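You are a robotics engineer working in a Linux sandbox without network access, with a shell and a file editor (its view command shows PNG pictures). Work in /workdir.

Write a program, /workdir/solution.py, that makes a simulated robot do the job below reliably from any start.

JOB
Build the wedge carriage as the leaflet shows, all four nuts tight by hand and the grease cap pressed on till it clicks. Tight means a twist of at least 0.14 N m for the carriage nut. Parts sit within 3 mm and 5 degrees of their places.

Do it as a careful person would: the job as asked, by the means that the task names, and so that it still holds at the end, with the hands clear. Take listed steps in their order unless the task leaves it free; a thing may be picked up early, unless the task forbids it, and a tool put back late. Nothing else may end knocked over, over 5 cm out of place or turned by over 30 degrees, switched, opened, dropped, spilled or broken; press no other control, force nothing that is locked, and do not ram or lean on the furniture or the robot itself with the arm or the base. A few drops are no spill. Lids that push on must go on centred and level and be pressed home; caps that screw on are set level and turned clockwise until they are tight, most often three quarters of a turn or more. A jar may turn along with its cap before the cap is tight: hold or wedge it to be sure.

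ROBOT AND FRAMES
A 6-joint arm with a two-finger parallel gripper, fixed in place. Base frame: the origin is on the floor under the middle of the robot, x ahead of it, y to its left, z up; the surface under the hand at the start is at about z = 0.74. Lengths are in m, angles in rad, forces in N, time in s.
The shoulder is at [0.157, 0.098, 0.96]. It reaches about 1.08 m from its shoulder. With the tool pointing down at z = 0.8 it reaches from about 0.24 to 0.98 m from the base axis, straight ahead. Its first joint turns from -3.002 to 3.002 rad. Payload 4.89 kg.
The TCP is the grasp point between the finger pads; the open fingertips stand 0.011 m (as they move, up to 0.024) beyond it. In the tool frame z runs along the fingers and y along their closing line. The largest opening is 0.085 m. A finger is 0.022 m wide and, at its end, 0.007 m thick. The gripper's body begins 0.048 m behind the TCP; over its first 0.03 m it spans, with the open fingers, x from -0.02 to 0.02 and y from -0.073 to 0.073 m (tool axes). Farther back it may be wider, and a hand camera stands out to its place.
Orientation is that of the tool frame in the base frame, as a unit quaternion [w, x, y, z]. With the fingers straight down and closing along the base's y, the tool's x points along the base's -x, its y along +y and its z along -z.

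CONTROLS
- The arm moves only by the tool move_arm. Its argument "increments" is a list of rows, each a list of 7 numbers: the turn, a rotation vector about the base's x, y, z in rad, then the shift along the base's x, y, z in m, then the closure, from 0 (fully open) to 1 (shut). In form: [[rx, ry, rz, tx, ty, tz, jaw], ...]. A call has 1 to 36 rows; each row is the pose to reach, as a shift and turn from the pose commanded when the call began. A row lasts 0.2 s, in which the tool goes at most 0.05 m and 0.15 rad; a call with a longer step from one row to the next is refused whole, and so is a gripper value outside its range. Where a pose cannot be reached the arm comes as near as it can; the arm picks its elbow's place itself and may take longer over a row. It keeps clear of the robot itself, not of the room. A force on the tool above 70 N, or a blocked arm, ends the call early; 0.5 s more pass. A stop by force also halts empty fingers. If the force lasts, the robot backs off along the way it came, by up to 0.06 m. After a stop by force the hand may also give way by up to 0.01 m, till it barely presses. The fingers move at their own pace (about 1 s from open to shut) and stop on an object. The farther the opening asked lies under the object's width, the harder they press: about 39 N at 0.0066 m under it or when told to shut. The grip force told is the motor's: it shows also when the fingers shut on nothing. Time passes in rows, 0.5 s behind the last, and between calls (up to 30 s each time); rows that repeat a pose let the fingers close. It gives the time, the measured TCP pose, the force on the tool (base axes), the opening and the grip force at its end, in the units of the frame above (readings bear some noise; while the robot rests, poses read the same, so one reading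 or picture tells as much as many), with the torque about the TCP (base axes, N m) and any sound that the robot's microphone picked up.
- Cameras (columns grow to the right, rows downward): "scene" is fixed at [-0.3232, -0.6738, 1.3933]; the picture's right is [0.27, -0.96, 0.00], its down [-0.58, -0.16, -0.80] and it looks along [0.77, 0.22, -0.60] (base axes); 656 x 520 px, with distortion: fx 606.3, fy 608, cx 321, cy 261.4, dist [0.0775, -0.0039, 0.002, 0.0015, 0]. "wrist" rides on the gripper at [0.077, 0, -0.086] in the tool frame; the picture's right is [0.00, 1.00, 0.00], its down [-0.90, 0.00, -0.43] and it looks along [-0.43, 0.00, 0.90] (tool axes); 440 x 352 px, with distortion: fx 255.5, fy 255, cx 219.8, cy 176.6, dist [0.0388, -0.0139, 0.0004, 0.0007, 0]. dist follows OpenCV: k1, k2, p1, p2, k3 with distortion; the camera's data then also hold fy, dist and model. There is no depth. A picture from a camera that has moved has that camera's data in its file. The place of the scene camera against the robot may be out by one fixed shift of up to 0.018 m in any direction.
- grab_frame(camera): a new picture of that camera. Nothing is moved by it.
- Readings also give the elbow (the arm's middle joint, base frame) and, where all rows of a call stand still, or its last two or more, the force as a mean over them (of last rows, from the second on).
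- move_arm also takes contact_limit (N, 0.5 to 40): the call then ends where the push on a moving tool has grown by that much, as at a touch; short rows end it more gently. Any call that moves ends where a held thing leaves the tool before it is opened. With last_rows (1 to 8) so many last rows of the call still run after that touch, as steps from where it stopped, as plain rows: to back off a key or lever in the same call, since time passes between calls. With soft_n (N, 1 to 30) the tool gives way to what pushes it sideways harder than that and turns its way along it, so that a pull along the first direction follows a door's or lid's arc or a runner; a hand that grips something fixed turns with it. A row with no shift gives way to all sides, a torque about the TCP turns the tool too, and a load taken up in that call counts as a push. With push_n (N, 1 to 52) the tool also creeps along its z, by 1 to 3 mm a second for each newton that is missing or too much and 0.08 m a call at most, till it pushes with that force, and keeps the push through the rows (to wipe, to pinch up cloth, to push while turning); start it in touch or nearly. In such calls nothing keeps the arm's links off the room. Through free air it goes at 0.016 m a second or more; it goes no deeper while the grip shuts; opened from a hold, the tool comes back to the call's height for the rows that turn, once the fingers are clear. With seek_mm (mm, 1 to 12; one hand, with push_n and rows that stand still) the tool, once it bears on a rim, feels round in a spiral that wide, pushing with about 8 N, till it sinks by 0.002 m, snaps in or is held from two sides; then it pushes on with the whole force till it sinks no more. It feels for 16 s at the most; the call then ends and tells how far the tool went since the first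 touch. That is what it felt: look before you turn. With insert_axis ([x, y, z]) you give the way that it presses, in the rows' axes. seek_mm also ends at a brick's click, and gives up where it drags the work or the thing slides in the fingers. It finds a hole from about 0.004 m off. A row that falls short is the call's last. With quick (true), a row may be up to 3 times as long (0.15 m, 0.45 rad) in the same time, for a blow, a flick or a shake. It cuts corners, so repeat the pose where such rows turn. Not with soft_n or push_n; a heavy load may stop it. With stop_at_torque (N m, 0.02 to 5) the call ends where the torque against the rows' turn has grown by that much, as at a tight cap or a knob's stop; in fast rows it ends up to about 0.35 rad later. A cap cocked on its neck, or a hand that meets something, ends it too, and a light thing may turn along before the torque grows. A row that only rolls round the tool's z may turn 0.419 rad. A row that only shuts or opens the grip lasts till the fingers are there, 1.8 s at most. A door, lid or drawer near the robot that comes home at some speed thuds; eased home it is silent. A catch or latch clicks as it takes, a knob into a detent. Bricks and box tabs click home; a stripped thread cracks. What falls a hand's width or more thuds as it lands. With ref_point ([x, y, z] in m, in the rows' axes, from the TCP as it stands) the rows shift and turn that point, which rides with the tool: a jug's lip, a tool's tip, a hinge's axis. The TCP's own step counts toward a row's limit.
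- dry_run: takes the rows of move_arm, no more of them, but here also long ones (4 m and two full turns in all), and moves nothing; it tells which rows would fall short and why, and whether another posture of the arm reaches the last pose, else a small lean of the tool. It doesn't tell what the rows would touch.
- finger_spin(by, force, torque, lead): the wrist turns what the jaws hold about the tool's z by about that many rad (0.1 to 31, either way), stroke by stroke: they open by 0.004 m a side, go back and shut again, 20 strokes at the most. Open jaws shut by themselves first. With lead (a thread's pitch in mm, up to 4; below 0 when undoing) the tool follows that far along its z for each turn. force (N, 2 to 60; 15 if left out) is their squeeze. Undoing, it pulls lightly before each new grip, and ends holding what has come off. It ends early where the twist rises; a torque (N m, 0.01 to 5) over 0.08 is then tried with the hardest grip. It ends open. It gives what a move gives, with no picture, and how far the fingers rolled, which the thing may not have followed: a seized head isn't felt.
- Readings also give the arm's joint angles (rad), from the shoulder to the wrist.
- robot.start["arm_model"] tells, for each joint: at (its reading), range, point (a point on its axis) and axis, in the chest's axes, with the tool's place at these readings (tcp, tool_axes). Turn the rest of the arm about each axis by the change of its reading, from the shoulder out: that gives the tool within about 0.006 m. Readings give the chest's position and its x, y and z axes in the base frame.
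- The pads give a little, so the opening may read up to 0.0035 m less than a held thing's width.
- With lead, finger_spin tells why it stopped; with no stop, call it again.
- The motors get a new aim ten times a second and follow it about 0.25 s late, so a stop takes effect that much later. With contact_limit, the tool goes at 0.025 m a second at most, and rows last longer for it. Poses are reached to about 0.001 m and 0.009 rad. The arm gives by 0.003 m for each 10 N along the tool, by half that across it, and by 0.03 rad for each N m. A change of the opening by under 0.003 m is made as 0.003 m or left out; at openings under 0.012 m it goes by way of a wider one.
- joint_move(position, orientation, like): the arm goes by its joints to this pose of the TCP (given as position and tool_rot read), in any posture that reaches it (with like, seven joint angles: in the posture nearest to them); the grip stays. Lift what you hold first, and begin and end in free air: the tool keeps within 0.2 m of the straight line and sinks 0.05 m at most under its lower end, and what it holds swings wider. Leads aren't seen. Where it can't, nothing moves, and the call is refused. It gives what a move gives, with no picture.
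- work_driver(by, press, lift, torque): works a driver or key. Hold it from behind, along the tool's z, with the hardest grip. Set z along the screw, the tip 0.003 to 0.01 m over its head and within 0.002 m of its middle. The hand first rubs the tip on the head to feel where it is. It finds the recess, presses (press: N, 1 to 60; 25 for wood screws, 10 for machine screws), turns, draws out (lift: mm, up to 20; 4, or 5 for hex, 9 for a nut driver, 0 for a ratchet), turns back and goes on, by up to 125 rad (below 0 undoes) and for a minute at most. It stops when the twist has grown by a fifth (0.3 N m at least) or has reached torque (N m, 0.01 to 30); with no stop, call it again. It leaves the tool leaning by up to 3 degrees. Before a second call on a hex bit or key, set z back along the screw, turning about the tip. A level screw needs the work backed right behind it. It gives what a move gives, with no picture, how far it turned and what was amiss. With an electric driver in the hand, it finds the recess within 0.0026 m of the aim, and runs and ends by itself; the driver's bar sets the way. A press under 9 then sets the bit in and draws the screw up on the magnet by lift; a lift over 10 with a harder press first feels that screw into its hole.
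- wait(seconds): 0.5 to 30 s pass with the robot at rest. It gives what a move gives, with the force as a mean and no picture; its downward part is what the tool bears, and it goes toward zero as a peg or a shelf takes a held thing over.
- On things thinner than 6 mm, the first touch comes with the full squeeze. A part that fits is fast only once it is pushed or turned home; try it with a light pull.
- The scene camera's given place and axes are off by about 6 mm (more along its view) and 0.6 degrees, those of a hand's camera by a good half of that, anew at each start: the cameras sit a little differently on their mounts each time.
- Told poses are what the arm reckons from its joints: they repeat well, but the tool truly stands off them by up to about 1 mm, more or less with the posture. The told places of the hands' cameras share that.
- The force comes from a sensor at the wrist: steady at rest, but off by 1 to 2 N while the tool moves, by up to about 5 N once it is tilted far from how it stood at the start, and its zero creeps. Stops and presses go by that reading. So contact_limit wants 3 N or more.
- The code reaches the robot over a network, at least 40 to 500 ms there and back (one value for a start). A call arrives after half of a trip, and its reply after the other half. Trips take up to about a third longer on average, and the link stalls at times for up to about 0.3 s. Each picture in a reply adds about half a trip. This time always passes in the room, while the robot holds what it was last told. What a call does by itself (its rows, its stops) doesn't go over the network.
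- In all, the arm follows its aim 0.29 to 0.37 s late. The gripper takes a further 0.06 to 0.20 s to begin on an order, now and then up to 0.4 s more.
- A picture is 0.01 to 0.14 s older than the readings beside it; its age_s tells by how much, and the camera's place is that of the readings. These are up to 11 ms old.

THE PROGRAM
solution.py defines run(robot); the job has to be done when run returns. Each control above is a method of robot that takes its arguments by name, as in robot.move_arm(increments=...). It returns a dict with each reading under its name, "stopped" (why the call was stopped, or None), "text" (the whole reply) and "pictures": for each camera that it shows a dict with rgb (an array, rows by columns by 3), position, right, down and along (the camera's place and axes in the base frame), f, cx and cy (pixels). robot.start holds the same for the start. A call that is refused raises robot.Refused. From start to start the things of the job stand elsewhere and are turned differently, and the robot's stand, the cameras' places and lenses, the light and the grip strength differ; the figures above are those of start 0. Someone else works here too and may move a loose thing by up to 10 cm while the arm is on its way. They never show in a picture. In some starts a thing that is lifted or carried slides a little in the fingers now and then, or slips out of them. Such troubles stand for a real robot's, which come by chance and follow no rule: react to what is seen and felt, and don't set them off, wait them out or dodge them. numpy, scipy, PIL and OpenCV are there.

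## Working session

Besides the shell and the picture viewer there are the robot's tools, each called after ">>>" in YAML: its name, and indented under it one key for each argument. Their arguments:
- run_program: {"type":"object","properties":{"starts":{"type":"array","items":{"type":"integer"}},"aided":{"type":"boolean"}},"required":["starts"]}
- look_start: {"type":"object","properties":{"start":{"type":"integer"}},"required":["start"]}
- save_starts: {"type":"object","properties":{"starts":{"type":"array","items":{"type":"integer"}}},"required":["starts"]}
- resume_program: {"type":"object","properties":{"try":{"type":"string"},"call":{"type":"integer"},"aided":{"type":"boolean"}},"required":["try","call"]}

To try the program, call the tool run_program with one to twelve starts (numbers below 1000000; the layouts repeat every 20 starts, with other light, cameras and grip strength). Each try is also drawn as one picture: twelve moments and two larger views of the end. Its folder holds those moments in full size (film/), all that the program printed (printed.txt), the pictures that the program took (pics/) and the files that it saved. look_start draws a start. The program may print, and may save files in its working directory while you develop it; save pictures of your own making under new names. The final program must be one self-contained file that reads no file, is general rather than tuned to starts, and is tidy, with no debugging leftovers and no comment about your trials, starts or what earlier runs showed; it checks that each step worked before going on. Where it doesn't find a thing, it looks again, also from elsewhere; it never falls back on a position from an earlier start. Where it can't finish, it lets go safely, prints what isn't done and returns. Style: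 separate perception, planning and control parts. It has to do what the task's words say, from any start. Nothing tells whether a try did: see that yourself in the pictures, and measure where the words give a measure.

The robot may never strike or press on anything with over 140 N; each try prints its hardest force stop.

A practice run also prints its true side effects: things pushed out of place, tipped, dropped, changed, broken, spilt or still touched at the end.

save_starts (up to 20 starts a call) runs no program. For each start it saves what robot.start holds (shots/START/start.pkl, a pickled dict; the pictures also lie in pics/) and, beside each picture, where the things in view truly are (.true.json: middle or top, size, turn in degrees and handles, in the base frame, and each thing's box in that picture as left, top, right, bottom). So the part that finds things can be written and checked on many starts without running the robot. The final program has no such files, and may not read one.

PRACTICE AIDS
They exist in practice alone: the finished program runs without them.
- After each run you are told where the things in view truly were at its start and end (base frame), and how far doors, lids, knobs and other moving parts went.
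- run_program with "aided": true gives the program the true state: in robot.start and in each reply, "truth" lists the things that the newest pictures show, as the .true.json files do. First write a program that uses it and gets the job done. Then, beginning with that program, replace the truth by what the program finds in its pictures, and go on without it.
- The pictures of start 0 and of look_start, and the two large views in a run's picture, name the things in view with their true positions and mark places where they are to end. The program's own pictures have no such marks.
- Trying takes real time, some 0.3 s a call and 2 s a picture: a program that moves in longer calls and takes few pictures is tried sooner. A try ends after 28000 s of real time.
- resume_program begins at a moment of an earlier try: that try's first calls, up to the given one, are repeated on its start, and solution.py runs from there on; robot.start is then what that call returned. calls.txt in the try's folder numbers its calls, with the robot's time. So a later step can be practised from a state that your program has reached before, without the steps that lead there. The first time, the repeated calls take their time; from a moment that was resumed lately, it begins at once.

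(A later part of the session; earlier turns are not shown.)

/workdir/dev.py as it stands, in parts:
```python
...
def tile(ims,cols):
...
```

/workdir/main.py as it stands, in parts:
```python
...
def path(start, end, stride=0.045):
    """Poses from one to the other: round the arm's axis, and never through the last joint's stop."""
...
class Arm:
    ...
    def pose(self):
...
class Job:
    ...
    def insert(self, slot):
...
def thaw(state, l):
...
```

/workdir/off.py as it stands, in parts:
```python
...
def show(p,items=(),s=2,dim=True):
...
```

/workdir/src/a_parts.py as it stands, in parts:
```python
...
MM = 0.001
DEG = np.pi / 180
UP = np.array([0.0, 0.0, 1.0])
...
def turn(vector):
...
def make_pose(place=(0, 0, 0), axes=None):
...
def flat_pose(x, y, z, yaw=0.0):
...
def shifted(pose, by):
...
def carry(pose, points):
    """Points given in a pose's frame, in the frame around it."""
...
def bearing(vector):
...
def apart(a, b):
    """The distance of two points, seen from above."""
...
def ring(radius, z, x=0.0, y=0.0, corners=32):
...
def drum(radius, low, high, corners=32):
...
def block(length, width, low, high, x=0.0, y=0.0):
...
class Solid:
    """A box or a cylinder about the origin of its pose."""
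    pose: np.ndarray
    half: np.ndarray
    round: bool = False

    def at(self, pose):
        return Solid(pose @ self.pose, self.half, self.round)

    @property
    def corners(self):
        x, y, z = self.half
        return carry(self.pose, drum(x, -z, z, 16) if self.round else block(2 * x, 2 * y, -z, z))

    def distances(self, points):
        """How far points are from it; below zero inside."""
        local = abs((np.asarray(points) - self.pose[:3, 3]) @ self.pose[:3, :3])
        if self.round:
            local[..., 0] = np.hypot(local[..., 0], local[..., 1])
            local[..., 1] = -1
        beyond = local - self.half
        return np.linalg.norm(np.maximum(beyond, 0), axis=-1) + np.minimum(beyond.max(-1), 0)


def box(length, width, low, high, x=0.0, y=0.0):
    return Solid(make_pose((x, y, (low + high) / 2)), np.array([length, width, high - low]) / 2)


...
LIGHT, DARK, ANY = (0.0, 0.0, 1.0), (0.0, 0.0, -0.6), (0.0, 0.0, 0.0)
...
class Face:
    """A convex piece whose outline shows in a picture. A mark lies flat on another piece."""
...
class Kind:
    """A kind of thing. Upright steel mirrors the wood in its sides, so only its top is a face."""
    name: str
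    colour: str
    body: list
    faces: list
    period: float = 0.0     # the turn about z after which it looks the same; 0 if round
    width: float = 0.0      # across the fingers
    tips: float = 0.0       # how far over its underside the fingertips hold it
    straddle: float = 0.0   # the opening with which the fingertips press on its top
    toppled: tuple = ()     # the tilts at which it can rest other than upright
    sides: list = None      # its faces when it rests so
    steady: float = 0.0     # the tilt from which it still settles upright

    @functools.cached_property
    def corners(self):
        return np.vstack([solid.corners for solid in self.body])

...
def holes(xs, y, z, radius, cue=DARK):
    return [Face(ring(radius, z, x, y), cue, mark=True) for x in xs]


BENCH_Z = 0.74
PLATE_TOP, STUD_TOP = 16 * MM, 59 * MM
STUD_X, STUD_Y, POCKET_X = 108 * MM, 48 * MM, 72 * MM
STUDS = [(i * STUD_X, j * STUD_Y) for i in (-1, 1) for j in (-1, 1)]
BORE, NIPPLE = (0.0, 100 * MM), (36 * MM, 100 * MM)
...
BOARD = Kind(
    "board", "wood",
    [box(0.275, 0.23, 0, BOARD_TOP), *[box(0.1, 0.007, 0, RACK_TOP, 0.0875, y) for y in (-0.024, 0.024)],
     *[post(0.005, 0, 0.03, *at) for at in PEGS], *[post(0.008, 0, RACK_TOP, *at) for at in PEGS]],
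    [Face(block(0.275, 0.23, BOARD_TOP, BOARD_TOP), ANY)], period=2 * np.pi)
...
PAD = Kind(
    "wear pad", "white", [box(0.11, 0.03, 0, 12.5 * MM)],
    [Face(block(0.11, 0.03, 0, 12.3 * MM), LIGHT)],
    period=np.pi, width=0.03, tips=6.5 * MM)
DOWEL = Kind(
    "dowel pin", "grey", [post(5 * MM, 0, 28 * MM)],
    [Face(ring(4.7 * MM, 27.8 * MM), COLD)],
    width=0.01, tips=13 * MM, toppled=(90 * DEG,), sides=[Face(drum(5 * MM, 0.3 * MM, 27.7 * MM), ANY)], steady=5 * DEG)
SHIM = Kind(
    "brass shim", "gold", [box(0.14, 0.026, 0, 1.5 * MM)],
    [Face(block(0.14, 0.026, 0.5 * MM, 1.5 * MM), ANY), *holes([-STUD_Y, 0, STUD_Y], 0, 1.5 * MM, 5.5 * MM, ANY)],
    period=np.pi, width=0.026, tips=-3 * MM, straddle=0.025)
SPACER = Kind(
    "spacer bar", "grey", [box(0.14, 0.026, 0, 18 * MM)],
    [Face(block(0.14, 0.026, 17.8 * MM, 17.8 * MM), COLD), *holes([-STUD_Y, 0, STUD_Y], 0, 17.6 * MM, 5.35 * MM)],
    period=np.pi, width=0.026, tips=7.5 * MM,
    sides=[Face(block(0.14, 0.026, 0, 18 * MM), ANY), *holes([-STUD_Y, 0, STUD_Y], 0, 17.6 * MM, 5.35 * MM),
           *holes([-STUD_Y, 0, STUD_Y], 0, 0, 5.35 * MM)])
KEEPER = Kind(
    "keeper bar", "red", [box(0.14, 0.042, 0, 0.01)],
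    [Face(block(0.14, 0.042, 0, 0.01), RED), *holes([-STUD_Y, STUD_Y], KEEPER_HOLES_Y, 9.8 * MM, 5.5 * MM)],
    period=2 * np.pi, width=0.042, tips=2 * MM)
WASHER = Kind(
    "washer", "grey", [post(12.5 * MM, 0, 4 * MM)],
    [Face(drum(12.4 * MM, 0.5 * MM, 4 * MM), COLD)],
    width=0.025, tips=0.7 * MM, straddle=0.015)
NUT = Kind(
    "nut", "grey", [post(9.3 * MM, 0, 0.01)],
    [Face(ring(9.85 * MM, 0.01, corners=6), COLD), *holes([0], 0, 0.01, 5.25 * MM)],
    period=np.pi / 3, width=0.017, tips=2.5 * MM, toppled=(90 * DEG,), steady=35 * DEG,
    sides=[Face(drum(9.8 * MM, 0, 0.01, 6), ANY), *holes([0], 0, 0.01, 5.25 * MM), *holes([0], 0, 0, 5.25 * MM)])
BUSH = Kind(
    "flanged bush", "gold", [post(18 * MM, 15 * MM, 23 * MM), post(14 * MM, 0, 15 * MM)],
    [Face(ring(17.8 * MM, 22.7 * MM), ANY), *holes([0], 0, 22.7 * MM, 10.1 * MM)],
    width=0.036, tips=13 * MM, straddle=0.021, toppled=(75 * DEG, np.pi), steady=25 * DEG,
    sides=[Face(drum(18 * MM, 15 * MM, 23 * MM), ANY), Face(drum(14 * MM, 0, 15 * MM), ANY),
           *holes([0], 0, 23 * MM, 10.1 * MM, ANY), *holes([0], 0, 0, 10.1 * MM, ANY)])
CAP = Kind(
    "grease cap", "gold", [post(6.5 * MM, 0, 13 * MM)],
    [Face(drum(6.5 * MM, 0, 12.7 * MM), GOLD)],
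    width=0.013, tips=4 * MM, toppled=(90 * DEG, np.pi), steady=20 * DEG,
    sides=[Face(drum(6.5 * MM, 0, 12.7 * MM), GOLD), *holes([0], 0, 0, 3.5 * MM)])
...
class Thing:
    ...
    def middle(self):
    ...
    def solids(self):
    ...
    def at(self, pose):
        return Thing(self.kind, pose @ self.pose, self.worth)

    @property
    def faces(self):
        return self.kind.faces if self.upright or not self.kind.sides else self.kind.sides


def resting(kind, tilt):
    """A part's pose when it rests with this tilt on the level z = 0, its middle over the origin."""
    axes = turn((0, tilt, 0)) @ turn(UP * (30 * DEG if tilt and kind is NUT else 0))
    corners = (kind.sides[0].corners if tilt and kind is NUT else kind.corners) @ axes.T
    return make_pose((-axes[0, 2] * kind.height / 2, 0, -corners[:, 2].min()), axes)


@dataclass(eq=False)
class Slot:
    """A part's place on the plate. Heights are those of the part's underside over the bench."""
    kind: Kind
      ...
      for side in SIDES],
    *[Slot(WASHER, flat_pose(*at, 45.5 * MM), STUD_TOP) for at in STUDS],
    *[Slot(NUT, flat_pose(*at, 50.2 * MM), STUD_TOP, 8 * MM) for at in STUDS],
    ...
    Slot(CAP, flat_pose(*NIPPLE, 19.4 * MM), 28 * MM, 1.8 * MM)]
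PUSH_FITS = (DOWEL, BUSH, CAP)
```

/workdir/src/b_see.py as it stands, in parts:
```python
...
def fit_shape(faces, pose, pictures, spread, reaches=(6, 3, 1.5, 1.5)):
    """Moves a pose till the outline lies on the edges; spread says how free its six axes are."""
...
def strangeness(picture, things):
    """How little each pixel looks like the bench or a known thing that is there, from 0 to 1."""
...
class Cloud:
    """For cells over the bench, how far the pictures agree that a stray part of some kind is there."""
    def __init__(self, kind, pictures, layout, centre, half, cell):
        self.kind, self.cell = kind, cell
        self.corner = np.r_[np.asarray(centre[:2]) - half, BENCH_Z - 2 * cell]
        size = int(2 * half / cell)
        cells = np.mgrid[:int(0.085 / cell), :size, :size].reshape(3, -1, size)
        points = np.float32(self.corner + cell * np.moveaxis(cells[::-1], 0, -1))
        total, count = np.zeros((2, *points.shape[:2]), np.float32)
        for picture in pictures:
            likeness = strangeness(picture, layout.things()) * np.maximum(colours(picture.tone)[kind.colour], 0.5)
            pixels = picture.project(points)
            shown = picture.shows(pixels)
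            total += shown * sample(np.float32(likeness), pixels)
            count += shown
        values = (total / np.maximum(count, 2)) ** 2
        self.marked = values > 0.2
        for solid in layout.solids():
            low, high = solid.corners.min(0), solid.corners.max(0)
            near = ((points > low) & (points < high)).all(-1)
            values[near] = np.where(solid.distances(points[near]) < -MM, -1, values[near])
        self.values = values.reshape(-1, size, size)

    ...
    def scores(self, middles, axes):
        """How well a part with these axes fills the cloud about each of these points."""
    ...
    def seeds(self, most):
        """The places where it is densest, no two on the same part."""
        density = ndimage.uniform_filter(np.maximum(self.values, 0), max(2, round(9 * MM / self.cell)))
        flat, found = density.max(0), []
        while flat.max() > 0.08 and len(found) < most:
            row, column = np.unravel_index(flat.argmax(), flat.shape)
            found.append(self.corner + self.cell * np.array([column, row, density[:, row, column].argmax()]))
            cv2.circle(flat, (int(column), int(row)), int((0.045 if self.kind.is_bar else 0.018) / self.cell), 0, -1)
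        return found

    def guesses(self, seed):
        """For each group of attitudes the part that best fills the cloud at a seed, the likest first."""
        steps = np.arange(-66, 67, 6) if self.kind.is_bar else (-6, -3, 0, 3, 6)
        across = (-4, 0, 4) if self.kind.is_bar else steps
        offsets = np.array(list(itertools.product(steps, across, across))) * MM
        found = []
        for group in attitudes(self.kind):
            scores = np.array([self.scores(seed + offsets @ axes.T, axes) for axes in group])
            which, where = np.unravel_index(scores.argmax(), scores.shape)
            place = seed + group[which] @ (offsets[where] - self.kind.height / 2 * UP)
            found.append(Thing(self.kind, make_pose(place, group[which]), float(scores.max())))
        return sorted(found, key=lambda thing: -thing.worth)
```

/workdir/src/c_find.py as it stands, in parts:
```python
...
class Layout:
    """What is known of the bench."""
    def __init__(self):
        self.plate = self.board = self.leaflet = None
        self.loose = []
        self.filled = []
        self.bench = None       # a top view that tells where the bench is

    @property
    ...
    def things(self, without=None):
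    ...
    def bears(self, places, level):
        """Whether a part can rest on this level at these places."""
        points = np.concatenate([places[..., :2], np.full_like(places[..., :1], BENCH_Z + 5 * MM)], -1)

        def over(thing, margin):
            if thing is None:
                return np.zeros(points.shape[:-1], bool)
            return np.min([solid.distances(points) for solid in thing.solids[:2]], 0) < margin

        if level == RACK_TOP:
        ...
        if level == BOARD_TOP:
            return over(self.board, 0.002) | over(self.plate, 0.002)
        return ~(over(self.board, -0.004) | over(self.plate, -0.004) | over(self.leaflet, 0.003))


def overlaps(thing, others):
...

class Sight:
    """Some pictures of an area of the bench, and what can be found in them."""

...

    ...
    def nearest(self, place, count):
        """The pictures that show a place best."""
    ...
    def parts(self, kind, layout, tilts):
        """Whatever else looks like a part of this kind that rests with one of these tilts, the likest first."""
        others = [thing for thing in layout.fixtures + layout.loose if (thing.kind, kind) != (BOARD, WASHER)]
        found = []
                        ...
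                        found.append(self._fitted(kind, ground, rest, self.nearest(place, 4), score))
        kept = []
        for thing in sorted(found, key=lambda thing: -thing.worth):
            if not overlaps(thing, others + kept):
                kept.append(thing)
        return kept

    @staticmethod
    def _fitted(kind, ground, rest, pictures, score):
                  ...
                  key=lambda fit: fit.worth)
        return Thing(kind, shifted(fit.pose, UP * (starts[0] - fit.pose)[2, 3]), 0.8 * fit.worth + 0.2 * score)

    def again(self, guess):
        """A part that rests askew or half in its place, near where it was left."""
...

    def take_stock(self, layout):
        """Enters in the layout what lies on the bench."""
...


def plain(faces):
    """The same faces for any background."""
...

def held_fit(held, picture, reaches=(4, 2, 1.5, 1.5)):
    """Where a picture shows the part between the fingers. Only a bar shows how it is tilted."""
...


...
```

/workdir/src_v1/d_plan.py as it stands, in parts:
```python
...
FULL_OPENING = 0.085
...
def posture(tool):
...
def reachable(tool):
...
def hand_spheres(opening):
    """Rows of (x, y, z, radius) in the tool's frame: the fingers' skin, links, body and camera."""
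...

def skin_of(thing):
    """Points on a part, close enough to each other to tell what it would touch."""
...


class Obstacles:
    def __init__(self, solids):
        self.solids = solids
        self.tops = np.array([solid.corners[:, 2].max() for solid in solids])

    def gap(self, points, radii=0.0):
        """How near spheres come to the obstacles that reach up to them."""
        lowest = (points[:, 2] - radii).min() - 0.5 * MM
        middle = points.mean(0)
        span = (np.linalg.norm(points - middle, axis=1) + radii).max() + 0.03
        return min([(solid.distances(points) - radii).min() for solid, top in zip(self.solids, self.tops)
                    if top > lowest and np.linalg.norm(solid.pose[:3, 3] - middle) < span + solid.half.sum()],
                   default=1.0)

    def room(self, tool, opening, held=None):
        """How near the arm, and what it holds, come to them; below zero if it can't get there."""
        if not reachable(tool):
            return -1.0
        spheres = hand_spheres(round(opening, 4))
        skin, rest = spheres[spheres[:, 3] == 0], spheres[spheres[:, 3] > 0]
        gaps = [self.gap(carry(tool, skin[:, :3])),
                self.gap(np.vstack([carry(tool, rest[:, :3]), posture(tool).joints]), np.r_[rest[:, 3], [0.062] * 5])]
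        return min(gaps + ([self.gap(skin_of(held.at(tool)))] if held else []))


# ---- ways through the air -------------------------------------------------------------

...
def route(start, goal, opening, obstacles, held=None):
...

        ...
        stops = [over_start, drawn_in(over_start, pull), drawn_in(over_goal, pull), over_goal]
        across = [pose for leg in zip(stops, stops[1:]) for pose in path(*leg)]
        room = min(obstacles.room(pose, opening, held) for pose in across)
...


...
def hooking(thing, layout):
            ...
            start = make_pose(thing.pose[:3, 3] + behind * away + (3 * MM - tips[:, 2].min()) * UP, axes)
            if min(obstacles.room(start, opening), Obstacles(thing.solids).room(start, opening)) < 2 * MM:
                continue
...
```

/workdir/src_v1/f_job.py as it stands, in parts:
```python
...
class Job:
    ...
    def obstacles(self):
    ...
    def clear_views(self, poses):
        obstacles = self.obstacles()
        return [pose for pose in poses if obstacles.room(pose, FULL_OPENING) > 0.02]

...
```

```bash
cd /workdir && python - <<'EOF'
p='src/b_see.py'; s=open(p).read()
s=s.replace('''        values = (total / np.maximum(count, 2)) ** 2
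        self.marked = values > 0.2
        for solid in layout.solids():
            low, high = solid.corners.min(0), solid.corners.max(0)
            near = ((points > low) & (points < high)).all(-1)
            values[near] = np.where(solid.distances(points[near]) < -MM, -1, values[near])
''','''        values = (total / np.maximum(count, 2)) ** 2
        for solid in layout.solids():
            near = ((points > solid.corners.min(0)) & (points < solid.corners.max(0))).all(-1)
            values[near] *= solid.distances(points[near]) > -MM
''')
s=s.replace('''        density = ndimage.uniform_filter(np.maximum(self.values, 0), max(2, round(9 * MM / self.cell)))
        flat, found = density.max(0), []
        while flat.max() > 0.08 and len(found) < most:''','''        core, around = round(8 * MM / self.cell), round((2 * self.kind.width + 0.03) / self.cell)
        density = ndimage.uniform_filter(self.values, core) - ndimage.uniform_filter(self.values, (core, around, around))
        flat, found = density.max(0), []
        while flat.max() > 0.04 and len(found) < most:''')
open(p,'w').write(s)

p='src/a_parts.py'; s=open(p).read()
s=s.replace('''    tips: float = 0.0       # how far over its underside the fingertips hold it
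''','''    tips: tuple = ()        # how far over its underside the fingertips hold it, the best first
''')
s=s.replace('tips=6.5 * MM)','tips=(6.5 * MM,), steady=55 * DEG)').replace('tips=13 * MM, toppled','tips=(13 * MM,), toppled')
s=s.replace('tips=-3 * MM, straddle=0.025)','tips=(-3 * MM,), straddle=0.025, steady=55 * DEG)').replace('tips=7.5 * MM,','tips=(7.5 * MM,), steady=45 * DEG,')
s=s.replace('tips=2 * MM)','tips=(2 * MM,), steady=55 * DEG)')
s=s.replace('''    width=0.025, tips=0.7 * MM, straddle=0.015)''','''    width=0.025, tips=(-2 * MM, 0.7 * MM), straddle=0.015, steady=55 * DEG,
    sides=[Face(drum(12.4 * MM, 0, 4 * MM), ANY), *holes([0], 0, 4 * MM, 5.4 * MM), *holes([0], 0, 0, 5.4 * MM)])''')
s=s.replace('tips=2.5 * MM, toppled=(90 * DEG,), steady=35 * DEG','tips=(2.5 * MM,), toppled=(90 * DEG,), steady=40 * DEG').replace('tips=13 * MM, straddle','tips=(13 * MM,), straddle').replace('tips=4 * MM,','tips=(4 * MM,),')
s=s.replace('''    @property
    def upright(self):
        return self.pose[2, 2] > 0.9
''','''    @property
    def tilt(self):
        return float(np.arccos(np.clip(self.pose[2, 2], -1, 1)))

    @property
    def upright(self):
        return self.tilt < 3 * DEG
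''')
s=s.replace('''        return Thing(self.kind, pose @ self.pose, self.worth)

''','''        return Thing(self.kind, pose @ self.pose, self.worth)

    def righted(self, up=UP):
        """The same part with its z up, if its two ends are alike."""
        flip = make_pose(self.kind.height * UP, turn((0, np.pi, 0)))
        return Thing(self.kind, self.pose @ flip, self.worth) if self.kind.reversible and self.pose[:3, 2] @ up < 0 else self

    @property
    def skin(self):
        """Points on it, close enough to each other to tell what it would touch."""
        corners = self.corners
        if not self.kind.is_bar:
            return corners[::2]
        lines = [corners[[i, j]] for i, j in ((0, 1), (3, 2), (4, 5), (7, 6))]
        return np.vstack([np.linspace(*line, 21) for line in lines + [(lines[0] + lines[1]) / 2]])

''')
s=s.replace('''    *[Slot(WASHER, flat_pose(*at, 45.5 * MM), STUD_TOP) for at in STUDS],''','''    *[Slot(WASHER, flat_pose(*at, 45.5 * MM), STUD_TOP, 4 * MM) for at in STUDS],''')
s=s.replace('''PUSH_FITS = (DOWEL, BUSH, CAP)''','''PUSH_FITS = (DOWEL, BUSH, CAP)
THIN = (SHIM, WASHER)''')
open(p,'w').write(s)

p='src/c_find.py'; s=open(p).read()
s=s.replace('''            return over(self.board, 0.002) | over(self.plate, 0.002)''','''            return over(self.board, 0.002)''')
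s=s.replace('''        self.loose = []
        self.filled = []
''','''        self.loose = []
        self.lost = {}          # for each kind, where a part of it went missing
        self.filled = []
''')
s=s.replace('''        return Thing(kind, shifted(fit.pose, UP * (starts[0] - fit.pose)[2, 3]), 0.8 * fit.worth + 0.2 * score)
''','''        off_level = (fit.pose - starts[0])[2, 3]
        worth = (0.8 * fit.worth + 0.2 * score) * np.interp(abs(off_level), (2 * MM, 5 * MM), (1, 0.6))
        return Thing(kind, shifted(fit.pose, -off_level * UP), worth)
''')
a=s.index('    def again(self, guess):'); b=s.index('    def take_stock')
s=s[:a]+'''    def strays(self, kind, layout, hints=()):
        """Whatever else looks like a part of this kind, however it lies, the likest first."""
        cloud = Cloud(kind, self.pictures, layout, self.centre, self.half, max(2.5 * self.cell, 1.5 * MM))
        guesses = [guess for seed in cloud.seeds(10) for guess in cloud.guesses(seed) if guess.worth > 0.08]
        if kind is KEEPER:
            guesses += [Thing(kind, guess.pose @ flat_pose(0, 0, 0, np.pi)) for guess in guesses]
        others, found = layout.things(), []
        for guess in guesses + list(hints):
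            thing = self._freely_fitted(guess)
            if thing is None:
                continue
            filled = cloud.scores(thing.middle[None], thing.pose[:3, :3])[0]
            thing.worth *= np.interp(filled, (0, 0.1 if guess in hints else 0.3), (0.5, 1))
            if guess not in hints:
                gap = min(solid.distances(thing.skin).min() for solid in layout.solids())
                thing.worth *= np.interp(gap, np.array([-6, -2, 2, 6]) * MM, (0.6, 1, 1, 0.5))
            if guess in hints or not overlaps(thing, [other for other in others if other not in (layout.plate, layout.board)]):
                found.append(thing)
        return distinct(found, [])

    def _freely_fitted(self, guess):
        kind, pictures = guess.kind, self.nearest(guess.middle, 4)
        if len(pictures) < 2:
            return None
        tilt = 0.2 if kind.is_bar or not guess.upright else 0.0
        fit = fit_shape(plain(guess.faces), guess.pose, pictures, (0.003, 0.003, 0.003, tilt, tilt, 0.2), (8, 5, 3, 1.5, 1.5))
        thing = Thing(kind, fit.pose, 0.95 * fit.worth).righted()
        if not kind.is_bar and 0 < thing.tilt < 8 * DEG:
            thing.pose = flat_pose(*thing.middle - kind.height / 2 * UP, bearing(thing.pose[:, 0]))
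        return thing

'''+s[b:]
s=s.replace('''        kept = []
        for thing in sorted(found, key=lambda thing: -thing.worth):
            if not overlaps(thing, others + kept):
                kept.append(thing)
        return kept

    @staticmethod''','''        return distinct(found, others)

    @staticmethod''')
s=s.replace('''class Sight:''','''def distinct(found, others):
    """The finds that aren't in the place of a better one or of another thing, the likest first."""
    kept = []
    for thing in sorted(found, key=lambda thing: -thing.worth):
        if not overlaps(thing, others + kept):
            kept.append(thing)
    return kept


class Sight:''')
s=s.replace("[thing for thing in layout.fixtures + layout.loose if (thing.kind, kind) != (BOARD, WASHER)]","[thing for thing in layout.things() if (thing.kind, kind) != (BOARD, WASHER)]")
open(p,'w').write(s)
p='src/b_see.py'; s=open(p).read()
s=s.replace('''        return sorted(found, key=lambda thing: -thing.worth)
''','''        best = sorted(found, key=lambda thing: -thing.worth)[:10]
        return best + [thing for thing in found if thing.upright and thing not in best]
''').replace("the part that best fills the cloud at a seed, the likest first.","the part that best fills the cloud at a seed; the likest of them.")
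open(p,'w').write(s)
EOF
cat > tmp/st2.py <<'EOF'
import sys; sys.path.insert(0,'/workdir')
from k import *
def lay(d,n,gone):
    L=thaw(pickle.load(open(f'{d}/state{n}.pkl','rb')),Layout())
    L.loose=[t for t in L.loose if not any(apart(t.middle,g)<0.02 for g in gone)]
    return L
def brief(F): return ' '.join(f"{t.worth:.2f}@{t.tilt/DEG:.0f}({t.middle[0]:.4f},{t.middle[1]:.4f},{t.middle[2]:.4f})" for t in F[:4])
CASES=(('runs/019_start214',1,PAD,[(0.634,0.252)],(0.634,0.252),(66,67,68),0.11,0.0007),('runs/019_start214',1,PAD,[(0.634,0.252)],(0.634,0.252),(69,70,71),0.22,0.0012),
        ('runs/019_start215',5,SHIM,[(0.394,-0.769)],(0.45,-0.662),(86,87,88),0.11,0.0007),('runs/019_start210',11,WASHER,[(0.331,-0.674)],(0.56,-0.5),(144,145,146),0.22,0.0012),('runs/019_start210',11,WASHER,[(0.331,-0.674)],(0.5,-0.57),(141,142,143),0.06,0.0007),
        ('runs/019_start213',2,DOWEL,[(0.478,-0.829)],(0.478,-0.829),(70,71,72),0.06,0.0007),('runs/019_start213',2,DOWEL,[(0.74,-0.54)],(0.74,-0.54),(65,66,67),0.06,0.0007),
        ('runs/019_start208',18,BUSH,[(0.379,-0.631)],(0.379,-0.631),(162,163,164),0.06,0.0007),('runs/019_start208',14,NUT,'n',None,(142,143,144),0.06,0.0007),
        ('runs/019_start208',6,SPACER,[(0.433,-0.355)],(0.433,-0.355),(86,87,88),0.11,0.0007),('runs/019_start208',8,KEEPER,[(0.825,-0.221)],(0.825,-0.221),(104,105,106),0.11,0.0007))
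if __name__=='__main__':
    for d,n,kind,gone,c,idx,half,cell in CASES:
        P=[kept(d,i) for i in idx]
        if c is None: c=(P[0].tool[:3,3]+0.06*P[0].tool[:3,2])[:2]; gone=[c]
        L=lay(d,n,gone)
        t=time.time(); S=Sight(P,c,half,cell); F=S.strays(kind,L); print(kind.name,half,'strays',brief(F),f'{time.time()-t:.1f}s')
        print('     parts',brief(S.parts(kind,L,(0.0,)+kind.toppled)))
EOF
./build.sh; python tmp/st2.py
```

```text
wear pad 0.11 strays 0.94@90(0.6352,0.2515,0.7550) 2.1s
     parts 0.35@0(0.6354,0.2533,0.7462) 0.17@0(0.6953,0.2454,0.7462)
wear pad 0.22 strays 0.87@82(0.6353,0.2531,0.7560) 0.27@48(0.5645,0.4293,0.7502) 0.26@14(0.6361,0.2607,0.7674) 0.24@66(0.4731,0.2368,0.7415) 3.5s
     parts 0.38@0(0.8219,0.1136,0.7462) 0.23@0(0.6363,0.2531,0.7462) 0.18@0(0.8238,0.0495,0.7462) 0.14@0(0.6959,0.2502,0.7462)
brass shim 0.11 strays 0.88@1(0.4498,-0.6623,0.7558) 0.37@14(0.4466,-0.6621,0.7699) 0.35@64(0.4615,-0.6600,0.7689) 0.35@90(0.4397,-0.6525,0.7820) 5.4s
     parts 0.54@0(0.4498,-0.6621,0.7628) 0.28@0(0.3881,-0.7160,0.7628) 0.24@0(0.4856,-0.6302,0.7408) 0.20@0(0.4098,-0.7286,0.7628)
washer 0.22 strays 0.83@89(0.5023,-0.5739,0.7512) 0.40@81(0.4365,-0.3772,0.7830) 0.38@56(0.4102,-0.3905,0.7811) 0.34@87(0.4241,-0.3595,0.7526) 3.1s
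     parts 0.34@0(0.6757,-0.3631,0.7420) 0.31@0(0.5023,-0.5753,0.7420) 0.31@0(0.4036,-0.3604,0.7420)
washer 0.06 strays 0.77@89(0.5024,-0.5733,0.7523) 0.40@0(0.5013,-0.5857,0.7391) 0.36@22(0.4991,-0.5810,0.7467) 0.22@87(0.5520,-0.5259,0.7510) 3.0s
     parts 0.45@0(0.5016,-0.5832,0.7420)
dowel pin 0.06 strays 0.62@89(0.4778,-0.8286,0.7457) 0.41@0(0.4724,-0.8214,0.7548) 0.23@42(0.4787,-0.8157,0.7643) 0.16@41(0.4363,-0.8193,0.8119) 2.2s
     parts 0.71@90(0.4780,-0.8289,0.7450) 0.44@90(0.4817,-0.8397,0.7450) 0.40@90(0.4967,-0.8248,0.7450) 0.40@90(0.4755,-0.8161,0.7450)
dowel pin 0.06 strays 0.77@0(0.7409,-0.5395,0.7530) 0.22@85(0.6881,-0.4895,0.7502) 0.19@42(0.6860,-0.4925,0.7582) 0.18@89(0.6892,-0.4839,0.7424) 1.1s
     parts 0.84@0(0.7409,-0.5392,0.7540) 0.37@90(0.7502,-0.5348,0.7450) 0.32@90(0.6852,-0.4966,0.7450) 0.28@90(0.7380,-0.5493,0.7450)
flanged bush 0.06 strays 0.73@74(0.3792,-0.6308,0.7556) 2.8s
     parts 0.69@75(0.3793,-0.6308,0.7565)
nut 0.06 strays 0.94@0(0.0871,-0.6680,0.7455) 0.29@71(0.0633,-0.6276,0.7496) 0.15@87(0.0537,-0.6554,0.8129) 0.13@88(0.0767,-0.6153,0.7480) 4.1s
     parts 0.93@0(0.0871,-0.6680,0.7450) 0.21@90(0.0917,-0.6148,0.7485) 0.15@90(0.0482,-0.6417,0.7485) 0.14@90(0.0633,-0.6286,0.7485)
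spacer bar 0.11 strays 0.72@6(0.4332,-0.3554,0.7485) 0.27@55(0.4362,-0.3501,0.7661) 0.16@19(0.5651,-0.3793,0.7645) 0.10@64(0.3759,-0.2747,0.7933) 5.6s
     parts 0.97@0(0.4328,-0.3548,0.7490) 0.32@0(0.3649,-0.3862,0.7490) 0.30@0(0.5010,-0.3232,0.7490) 0.27@0(0.4997,-0.2772,0.7490)
keeper bar 0.11 strays 0.41@2(0.8261,-0.2193,0.7447) 0.31@8(0.8276,-0.2193,0.7528) 0.27@56(0.8253,-0.2116,0.7643) 0.22@67(0.8160,-0.2201,0.7698) 9.2s
     parts 0.92@0(0.8248,-0.2203,0.7450) 0.26@0(0.7798,-0.1504,0.7450) 0.21@0(0.8699,-0.2902,0.7450) 0.17@0(0.8395,-0.1526,0.7450)
```

```bash
cd /workdir && cat > tmp/st3.py <<'EOF'
import sys; sys.path.insert(0,'/workdir'); sys.path.insert(0,'/workdir/tmp')
from st2 import *
ims=[]
for ci in map(int,sys.argv[1].split(',')):
    d,n,kind,gone,c,idx,half,cell=CASES[ci]
    P=[kept(d,i) for i in idx]; L=lay(d,n,gone); S=Sight(P,c,half,cell)
    C=Cloud(kind,P,L,c,half,2.5*cell)
    for s in C.seeds(3):
        for g in C.guesses(s)[:6]:
            t=S._freely_fitted(g)
            print(s,brief([g]),'->',brief([t]),round(C.scores(t.middle[None],t.pose[:3,:3])[0],2))
    F=S.strays(kind,L)
    for p in P:
        s=strangeness(p,L.things())*p.free
        im=show(p,[(F[0].faces,F[0].pose)],1,dim=False).astype(np.float32)
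        im=im*(1-0.3*s[...,None])+0.3*s[...,None]*np.array([255,0,0]); ims.append(im.astype(np.uint8))
cv2.imwrite('tmp/a.png',tile(ims,3))
EOF
python tmp/st3.py 10,9,5 | head -42
```

```text
[ 0.7903 -0.17    0.789 ] 0.63@61(0.8280,-0.2204,0.7689) -> 0.18@61(0.8298,-0.2204,0.7693) 0.62
[ 0.7903 -0.17    0.789 ] 0.56@90(0.8202,-0.2248,0.7670) -> 0.17@86(0.8223,-0.2260,0.7627) 0.52
[ 0.7903 -0.17    0.789 ] 0.56@61(0.8169,-0.2201,0.7691) -> 0.24@67(0.8160,-0.2201,0.7698) 0.57
[ 0.7903 -0.17    0.789 ] 0.55@34(0.8270,-0.2199,0.7656) -> 0.21@29(0.8259,-0.2208,0.7605) 0.52
[ 0.7903 -0.17    0.789 ] 0.49@38(0.8209,-0.2172,0.7678) -> 0.28@41(0.8202,-0.2174,0.7657) 0.48
[ 0.7903 -0.17    0.789 ] 0.47@24(0.8248,-0.2194,0.7622) -> 0.23@25(0.8230,-0.2188,0.7599) 0.44
[ 0.8357 -0.2435  0.7802] 0.60@61(0.8233,-0.2122,0.7670) -> 0.23@60(0.8241,-0.2113,0.7689) 0.59
[ 0.8357 -0.2435  0.7802] 0.51@90(0.8177,-0.2203,0.7721) -> 0.12@89(0.8178,-0.2210,0.7688) 0.5
[ 0.8357 -0.2435  0.7802] 0.46@34(0.8231,-0.2129,0.7651) -> 0.20@41(0.8228,-0.2150,0.7603) 0.46
[ 0.8357 -0.2435  0.7802] 0.46@61(0.8089,-0.2146,0.7653) -> 0.28@70(0.8095,-0.2143,0.7658) 0.44
[ 0.8357 -0.2435  0.7802] 0.42@24(0.8066,-0.1905,0.7534) -> 0.23@19(0.8081,-0.1931,0.7497) 0.5
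[ 0.8357 -0.2435  0.7802] 0.37@34(0.8207,-0.2134,0.7670) -> 0.23@32(0.8203,-0.2151,0.7653) 0.38
[ 0.8217 -0.2015  0.7628] 0.67@60(0.8272,-0.2128,0.7645) -> 0.33@56(0.8256,-0.2119,0.7646) 0.67
[ 0.8217 -0.2015  0.7628] 0.60@31(0.8288,-0.2246,0.7580) -> 0.36@17(0.8274,-0.2240,0.7508) 0.68
[ 0.8217 -0.2015  0.7628] 0.58@90(0.8241,-0.2198,0.7588) -> 0.13@87(0.8228,-0.2195,0.7588) 0.57
[ 0.8217 -0.2015  0.7628] 0.53@60(0.8240,-0.2135,0.7593) -> 0.14@58(0.8236,-0.2127,0.7575) 0.55
[ 0.8217 -0.2015  0.7628] 0.52@8(0.8254,-0.2188,0.7563) -> 0.32@8(0.8276,-0.2193,0.7528) 0.55
[ 0.8217 -0.2015  0.7628] 0.52@31(0.8276,-0.2176,0.7548) -> 0.26@11(0.8282,-0.2190,0.7535) 0.54
[ 0.484  -0.3337  0.7663] 0.74@31(0.4351,-0.3543,0.7553) -> 0.54@51(0.4338,-0.3566,0.7535) 0.76
[ 0.484  -0.3337  0.7663] 0.74@60(0.4289,-0.3573,0.7613) -> 0.49@53(0.4326,-0.3551,0.7582) 0.77
[ 0.484  -0.3337  0.7663] 0.72@8(0.4343,-0.3525,0.7548) -> 0.72@6(0.4332,-0.3554,0.7485) 0.79
[ 0.484  -0.3337  0.7663] 0.70@90(0.4280,-0.3555,0.7619) -> 0.37@87(0.4306,-0.3532,0.7601) 0.71
[ 0.484  -0.3337  0.7663] 0.64@31(0.4302,-0.3572,0.7525) -> 0.55@16(0.4338,-0.3568,0.7501) 0.77
[ 0.484  -0.3337  0.7663] 0.63@60(0.4280,-0.3538,0.7564) -> 0.49@65(0.4327,-0.3543,0.7499) 0.68
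[ 0.3965 -0.3652  0.7855] 0.69@61(0.4379,-0.3486,0.7670) -> 0.39@55(0.4362,-0.3501,0.7661) 0.7
[ 0.3965 -0.3652  0.7855] 0.66@34(0.4389,-0.3514,0.7670) -> 0.37@48(0.4361,-0.3524,0.7646) 0.67
[ 0.3965 -0.3652  0.7855] 0.63@90(0.4445,-0.3482,0.7668) -> 0.29@84(0.4437,-0.3474,0.7631) 0.6
[ 0.3965 -0.3652  0.7855] 0.53@16(0.4442,-0.3474,0.7668) -> 0.26@16(0.4458,-0.3481,0.7617) 0.52
[ 0.3965 -0.3652  0.7855] 0.53@61(0.4428,-0.3453,0.7654) -> 0.27@68(0.4468,-0.3469,0.7614) 0.46
[ 0.3965 -0.3652  0.7855] 0.49@34(0.4434,-0.3466,0.7654) -> 0.26@26(0.4446,-0.3472,0.7639) 0.51
[ 0.4437 -0.3512  0.7698] 0.75@60(0.4323,-0.3550,0.7643) -> 0.51@54(0.4325,-0.3545,0.7598) 0.77
[ 0.4437 -0.3512  0.7698] 0.68@90(0.4264,-0.3549,0.7633) -> 0.33@87(0.4293,-0.3538,0.7604) 0.7
[ 0.4437 -0.3512  0.7698] 0.66@34(0.4264,-0.3550,0.7634) -> 0.43@54(0.4305,-0.3538,0.7633) 0.72
[ 0.4437 -0.3512  0.7698] 0.66@8(0.4318,-0.3524,0.7641) -> 0.44@8(0.4336,-0.3553,0.7544) 0.71
[ 0.4437 -0.3512  0.7698] 0.59@34(0.4257,-0.3554,0.7662) -> 0.32@24(0.4282,-0.3553,0.7614) 0.63
[ 0.4437 -0.3512  0.7698] 0.56@61(0.4264,-0.3550,0.7634) -> 0.42@67(0.4304,-0.3542,0.7582) 0.64
[ 0.4775 -0.8277  0.747 ] 0.91@90(0.4775,-0.8277,0.7470) -> 0.52@69(0.4780,-0.8277,0.7494) 0.87
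[ 0.4775 -0.8277  0.747 ] 0.88@90(0.4775,-0.8277,0.7470) -> 0.50@69(0.4782,-0.8276,0.7491) 0.87
[ 0.4775 -0.8277  0.747 ] 0.86@68(0.4775,-0.8277,0.7470) -> 0.54@69(0.4790,-0.8282,0.7479) 0.85
[ 0.4775 -0.8277  0.747 ] 0.85@68(0.4775,-0.8277,0.7470) -> 0.49@71(0.4772,-0.8282,0.7478) 0.88
[ 0.4775 -0.8277  0.747 ] 0.83@90(0.4775,-0.8277,0.7470) -> 0.44@71(0.4793,-0.8285,0.7480) 0.87
[ 0.4775 -0.8277  0.747 ] 0.80@68(0.4775,-0.8277,0.7470) -> 0.60@71(0.4788,-0.8295,0.7481) 0.82
```

View /workdir/tmp/a.png

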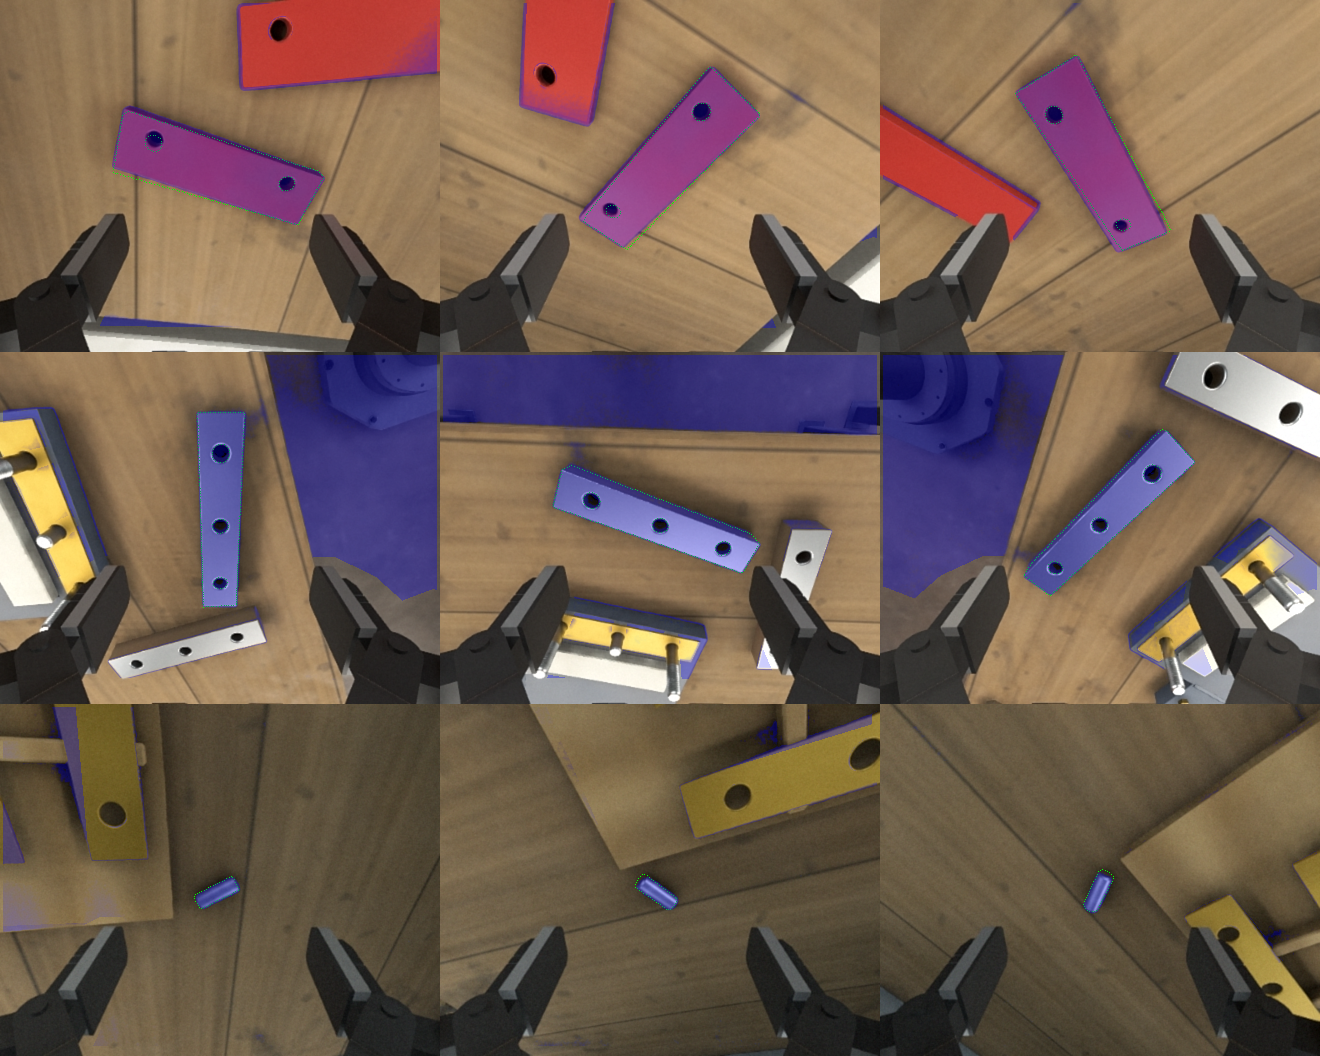

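```bash
cd /workdir && python - <<'EOF'
p='src/a_parts.py'; s=open(p).read()
s=s.replace('''    return [Face(ring(radius, z, x, y), cue, mark=True) for x in xs]
''','''    return [Face(ring(radius, z, x, y), cue, mark=True) for x in xs]


def with_ends(corners):
    """A prism's outline, and those of its two ends."""
    return [Face(corners, ANY), *[Face(end, ANY, mark=True) for end in np.split(corners, 2)]]
''')
s=s.replace("sides=[Face(block(0.14, 0.026, 0, 18 * MM), ANY), ","sides=[*with_ends(block(0.14, 0.026, 0, 17.8 * MM)), ")
s=s.replace("sides=[Face(drum(5 * MM, 0.3 * MM, 27.7 * MM), ANY)]","sides=with_ends(drum(5 * MM, 0, 27.8 * MM))")
s=s.replace("sides=[Face(drum(9.8 * MM, 0, 0.01, 6), ANY), ","sides=[*with_ends(drum(9.8 * MM, 0, 0.01, 6)), ")
open(p,'w').write(s)
p='src/c_find.py'; s=open(p).read()
a=s.index('    def strays(self'); b=s.index('    def take_stock')
s=s[:a]+'''    def strays(self, kind, layout, hints=()):
        """Whatever else looks like a part of this kind, however it lies, the likest first."""
        cloud = Cloud(kind, self.pictures, layout, self.centre, self.half, max(2.5 * self.cell, 1.5 * MM))
        ground, others = Obstacles(layout.solids()), layout.things()[2:]
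        found = []
        for guesses in [cloud.guesses(seed) for seed in cloud.seeds(10)] + [[hint] for hint in hints]:
            hinted = guesses[0] in hints
            if guesses[0].worth < 0.08 or len(self.nearest(guesses[0].middle, 2)) < 2:
                continue
            if not hinted:
                guesses += [ground.lowered(guess) for guess in guesses]
            if kind is KEEPER:
                guesses += [Thing(kind, guess.pose @ flat_pose(0, 0, 0, np.pi)) for guess in guesses]
            pictures = self.nearest(guesses[0].middle, 4)
            rough = [freely_fitted(guess, pictures, (10, 6, 3) if kind.is_bar else (5, 3)) for guess in guesses]
            for guess in sorted(rough, key=lambda thing: -thing.worth)[:4]:
                thing = freely_fitted(guess, pictures, (5, 3, 3, 1.5, 1.5))
                filled = cloud.scores(thing.middle[None], thing.pose[:3, :3])[0]
                thing.worth *= np.interp(filled, (0, 0.1 if hinted else 0.25), (0.5, 0.95))
                if not hinted:
                    thing.worth *= np.interp(ground.least(thing.skin) / MM, (-6, -2, 2, 6), (0.6, 1, 1, 0.5))
                if hinted or not overlaps(thing, others):
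                    found.append(thing)
        return distinct(found, [])

'''+s[b:]
s=s.replace('''def held_fit(''','''def freely_fitted(guess, pictures, reaches):
    """The part that fits the pictures near a guess; a round one that is nearly upright is taken as upright."""
    kind = guess.kind
    tilt = 0.2 if kind.is_bar or not guess.upright else 0.0
    faces = guess.faces if kind is KEEPER else plain(guess.faces)
    fit = fit_shape(faces, guess.pose, pictures, (0.004, 0.004, 0.006, tilt, tilt, 0.2), reaches)
    thing = Thing(kind, fit.pose, fit.worth).righted()
    if not kind.is_bar and thing.tilt < 8 * DEG:
        thing.pose = flat_pose(*thing.middle - kind.height / 2 * UP, bearing(thing.pose[:, 0]))
    return thing


def held_fit(''')
open(p,'w').write(s)

p='src/d_plan.py'; s=open(p).read()
a=s.index('def skin_of(thing)'); b=s.index('# ---- ways through the air')
s=s[:a]+'''def room(obstacles, tool, opening, held=None):
    """How near the arm, and what it holds, come to obstacles; below zero if it can't get there."""
    if not reachable(tool):
        return -1.0
    spheres = hand_spheres(round(opening, 4))
    skin, rest = spheres[spheres[:, 3] == 0], spheres[spheres[:, 3] > 0]
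    gaps = [obstacles.gap(carry(tool, skin[:, :3])),
            obstacles.gap(np.vstack([carry(tool, rest[:, :3]), posture(tool).joints]), np.r_[rest[:, 3], [0.062] * 5])]
    return min(gaps + ([obstacles.gap(held.at(tool).skin)] if held else []))


'''+s[b:]
import re
s=re.sub(r'obstacles\.room\(', 'room(obstacles, ', s)
s=s.replace('Obstacles(thing.solids).room(','room(Obstacles(thing.solids), ').replace('skin_of(thing)','thing.skin')
s=s.replace('''        room = min(room(obstacles, pose, opening, held) for pose in across)
        ways.append((room, path(start, over_start, 0.03) + across + path(over_goal, goal, 0.03)))
        if room > 0.01:''','''        clearance = min(room(obstacles, pose, opening, held) for pose in across)
        ways.append((clearance, path(start, over_start, 0.03) + across + path(over_goal, goal, 0.03)))
        if clearance > 0.01:''')
s=s.replace("for pose in path(*leg)]","for pose in path(*leg, 0.028 if held else 0.045)]")
open(p,'w').write(s)

p='src/a_parts.py'; s=open(p).read()
s=s.replace('''def box(length''','''class Obstacles:
    def __init__(self, solids):
        self.solids = solids
        self.low, self.high = (np.array([bound(solid.corners, 0) for solid in solids]) for bound in (np.min, np.max))

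    def least(self, points, radii=0.0, above=-np.inf):
        """How near spheres come to the solids that reach above some height; 0.03 at the most."""
        low, high = (points.T - radii).min(1) - 0.03, (points.T + radii).max(1) + 0.03
        near = (self.low < high).all(1) & (self.high > low).all(1) & (self.high[:, 2] > above)
        return min([0.03] + [(self.solids[index].distances(points) - radii).min() for index in np.flatnonzero(near)])

    def gap(self, points, radii=0.0):
        """The same for the solids that reach up to the spheres."""
        return self.least(points, radii, (points[:, 2] - radii).min() - 0.5 * MM)

    def lowered(self, thing):
        """A thing moved straight up or down till it rests on the solids."""
        skin, by = thing.skin, 8 * MM
        for _ in range(12):
            by -= max(self.least(skin + by * UP), 0)
        return thing.at(make_pose(by * UP))


def box(length''')
open(p,'w').write(s)
p='src/f_job.py'; s=open(p).read()
s=s.replace('obstacles.room(pose, FULL_OPENING)','room(obstacles, pose, FULL_OPENING)')
open(p,'w').write(s)
EOF
./build.sh; python tmp/st2.py
```

```text
wear pad 0.11 strays 0.94@90(0.6352,0.2513,0.7550) 2.9s
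     parts 0.35@0(0.6354,0.2533,0.7462) 0.17@0(0.6953,0.2454,0.7462)
wear pad 0.22 strays 0.88@82(0.6353,0.2531,0.7560) 0.31@3(0.5644,0.4559,0.7531) 0.26@51(0.5629,0.4423,0.7353) 0.25@66(0.4729,0.2387,0.7411) 5.3s
     parts 0.38@0(0.8219,0.1136,0.7462) 0.23@0(0.6363,0.2531,0.7462) 0.18@0(0.8238,0.0495,0.7462) 0.14@0(0.6959,0.2502,0.7462)
brass shim 0.11 strays 0.89@1(0.4498,-0.6623,0.7558) 0.37@64(0.4594,-0.6620,0.7688) 0.29@81(0.4680,-0.6651,0.7435) 0.20@88(0.4796,-0.5956,0.7533) 8.6s
     parts 0.54@0(0.4498,-0.6621,0.7628) 0.28@0(0.3881,-0.7160,0.7628) 0.24@0(0.4856,-0.6302,0.7408) 0.20@0(0.4098,-0.7286,0.7628)
washer 0.22 strays 0.80@89(0.5022,-0.5739,0.7512) 0.52@55(0.4043,-0.3764,0.7523) 0.47@58(0.4380,-0.3650,0.7496) 0.40@79(0.4361,-0.3768,0.7818) 3.5s
     parts 0.34@0(0.6757,-0.3631,0.7420) 0.31@0(0.5023,-0.5753,0.7420) 0.31@0(0.4036,-0.3604,0.7420)
washer 0.06 strays 0.78@90(0.5024,-0.5733,0.7523) 0.44@0(0.5013,-0.5857,0.7391) 0.36@50(0.4997,-0.5815,0.7480) 0.27@90(0.5478,-0.5188,0.7612) 3.9s
     parts 0.45@0(0.5016,-0.5832,0.7420)
dowel pin 0.06 strays 0.55@89(0.4777,-0.8286,0.7456) 0.25@20(0.4768,-0.8136,0.7543) 0.25@0(0.4943,-0.8064,0.7533) 0.23@65(0.4575,-0.8229,0.7492) 3.8s
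     parts 0.64@90(0.4775,-0.8285,0.7450) 0.38@90(0.4968,-0.8244,0.7450) 0.37@90(0.4939,-0.8389,0.7450) 0.35@0(0.4779,-0.8138,0.7540)
dowel pin 0.06 strays 0.77@0(0.7409,-0.5395,0.7529) 0.22@25(0.6835,-0.4901,0.7519) 1.4s
     parts 0.84@0(0.7409,-0.5392,0.7540) 0.27@90(0.6851,-0.4967,0.7450) 0.25@90(0.7504,-0.5345,0.7450) 0.24@0(0.7565,-0.5958,0.7540)
flanged bush 0.06 strays 0.74@74(0.3792,-0.6308,0.7556) 3.0s
     parts 0.69@75(0.3793,-0.6308,0.7565)
nut 0.06 strays 0.94@0(0.0871,-0.6680,0.7455) 0.20@68(0.0733,-0.6185,0.7504) 0.16@37(0.0348,-0.6515,0.7519) 0.15@0(0.0534,-0.6564,0.8141) 5.0s
     parts 0.93@0(0.0871,-0.6680,0.7450) 0.18@90(0.0910,-0.6146,0.7485) 0.17@90(0.0479,-0.6422,0.7485) 0.14@90(0.0337,-0.6526,0.7485)
spacer bar 0.11 strays 0.93@1(0.4329,-0.3549,0.7490) 0.39@62(0.4366,-0.3500,0.7691) 0.22@64(0.5747,-0.3883,0.7731) 0.19@85(0.5437,-0.3515,0.7744) 9.8s
     parts 0.97@0(0.4328,-0.3548,0.7490) 0.32@0(0.3649,-0.3862,0.7490) 0.30@0(0.5010,-0.3232,0.7490) 0.27@0(0.4997,-0.2772,0.7490)
keeper bar 0.11 strays 0.88@0(0.8248,-0.2203,0.7447) 0.11@23(0.8148,-0.2250,0.7644) 0.07@61(0.8277,-0.2407,0.7917) 0.06@20(0.8068,-0.2761,0.7569) 11.5s
     parts 0.92@0(0.8248,-0.2203,0.7450) 0.26@0(0.7798,-0.1504,0.7450) 0.21@0(0.8699,-0.2902,0.7450) 0.17@0(0.8395,-0.1526,0.7450)
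```

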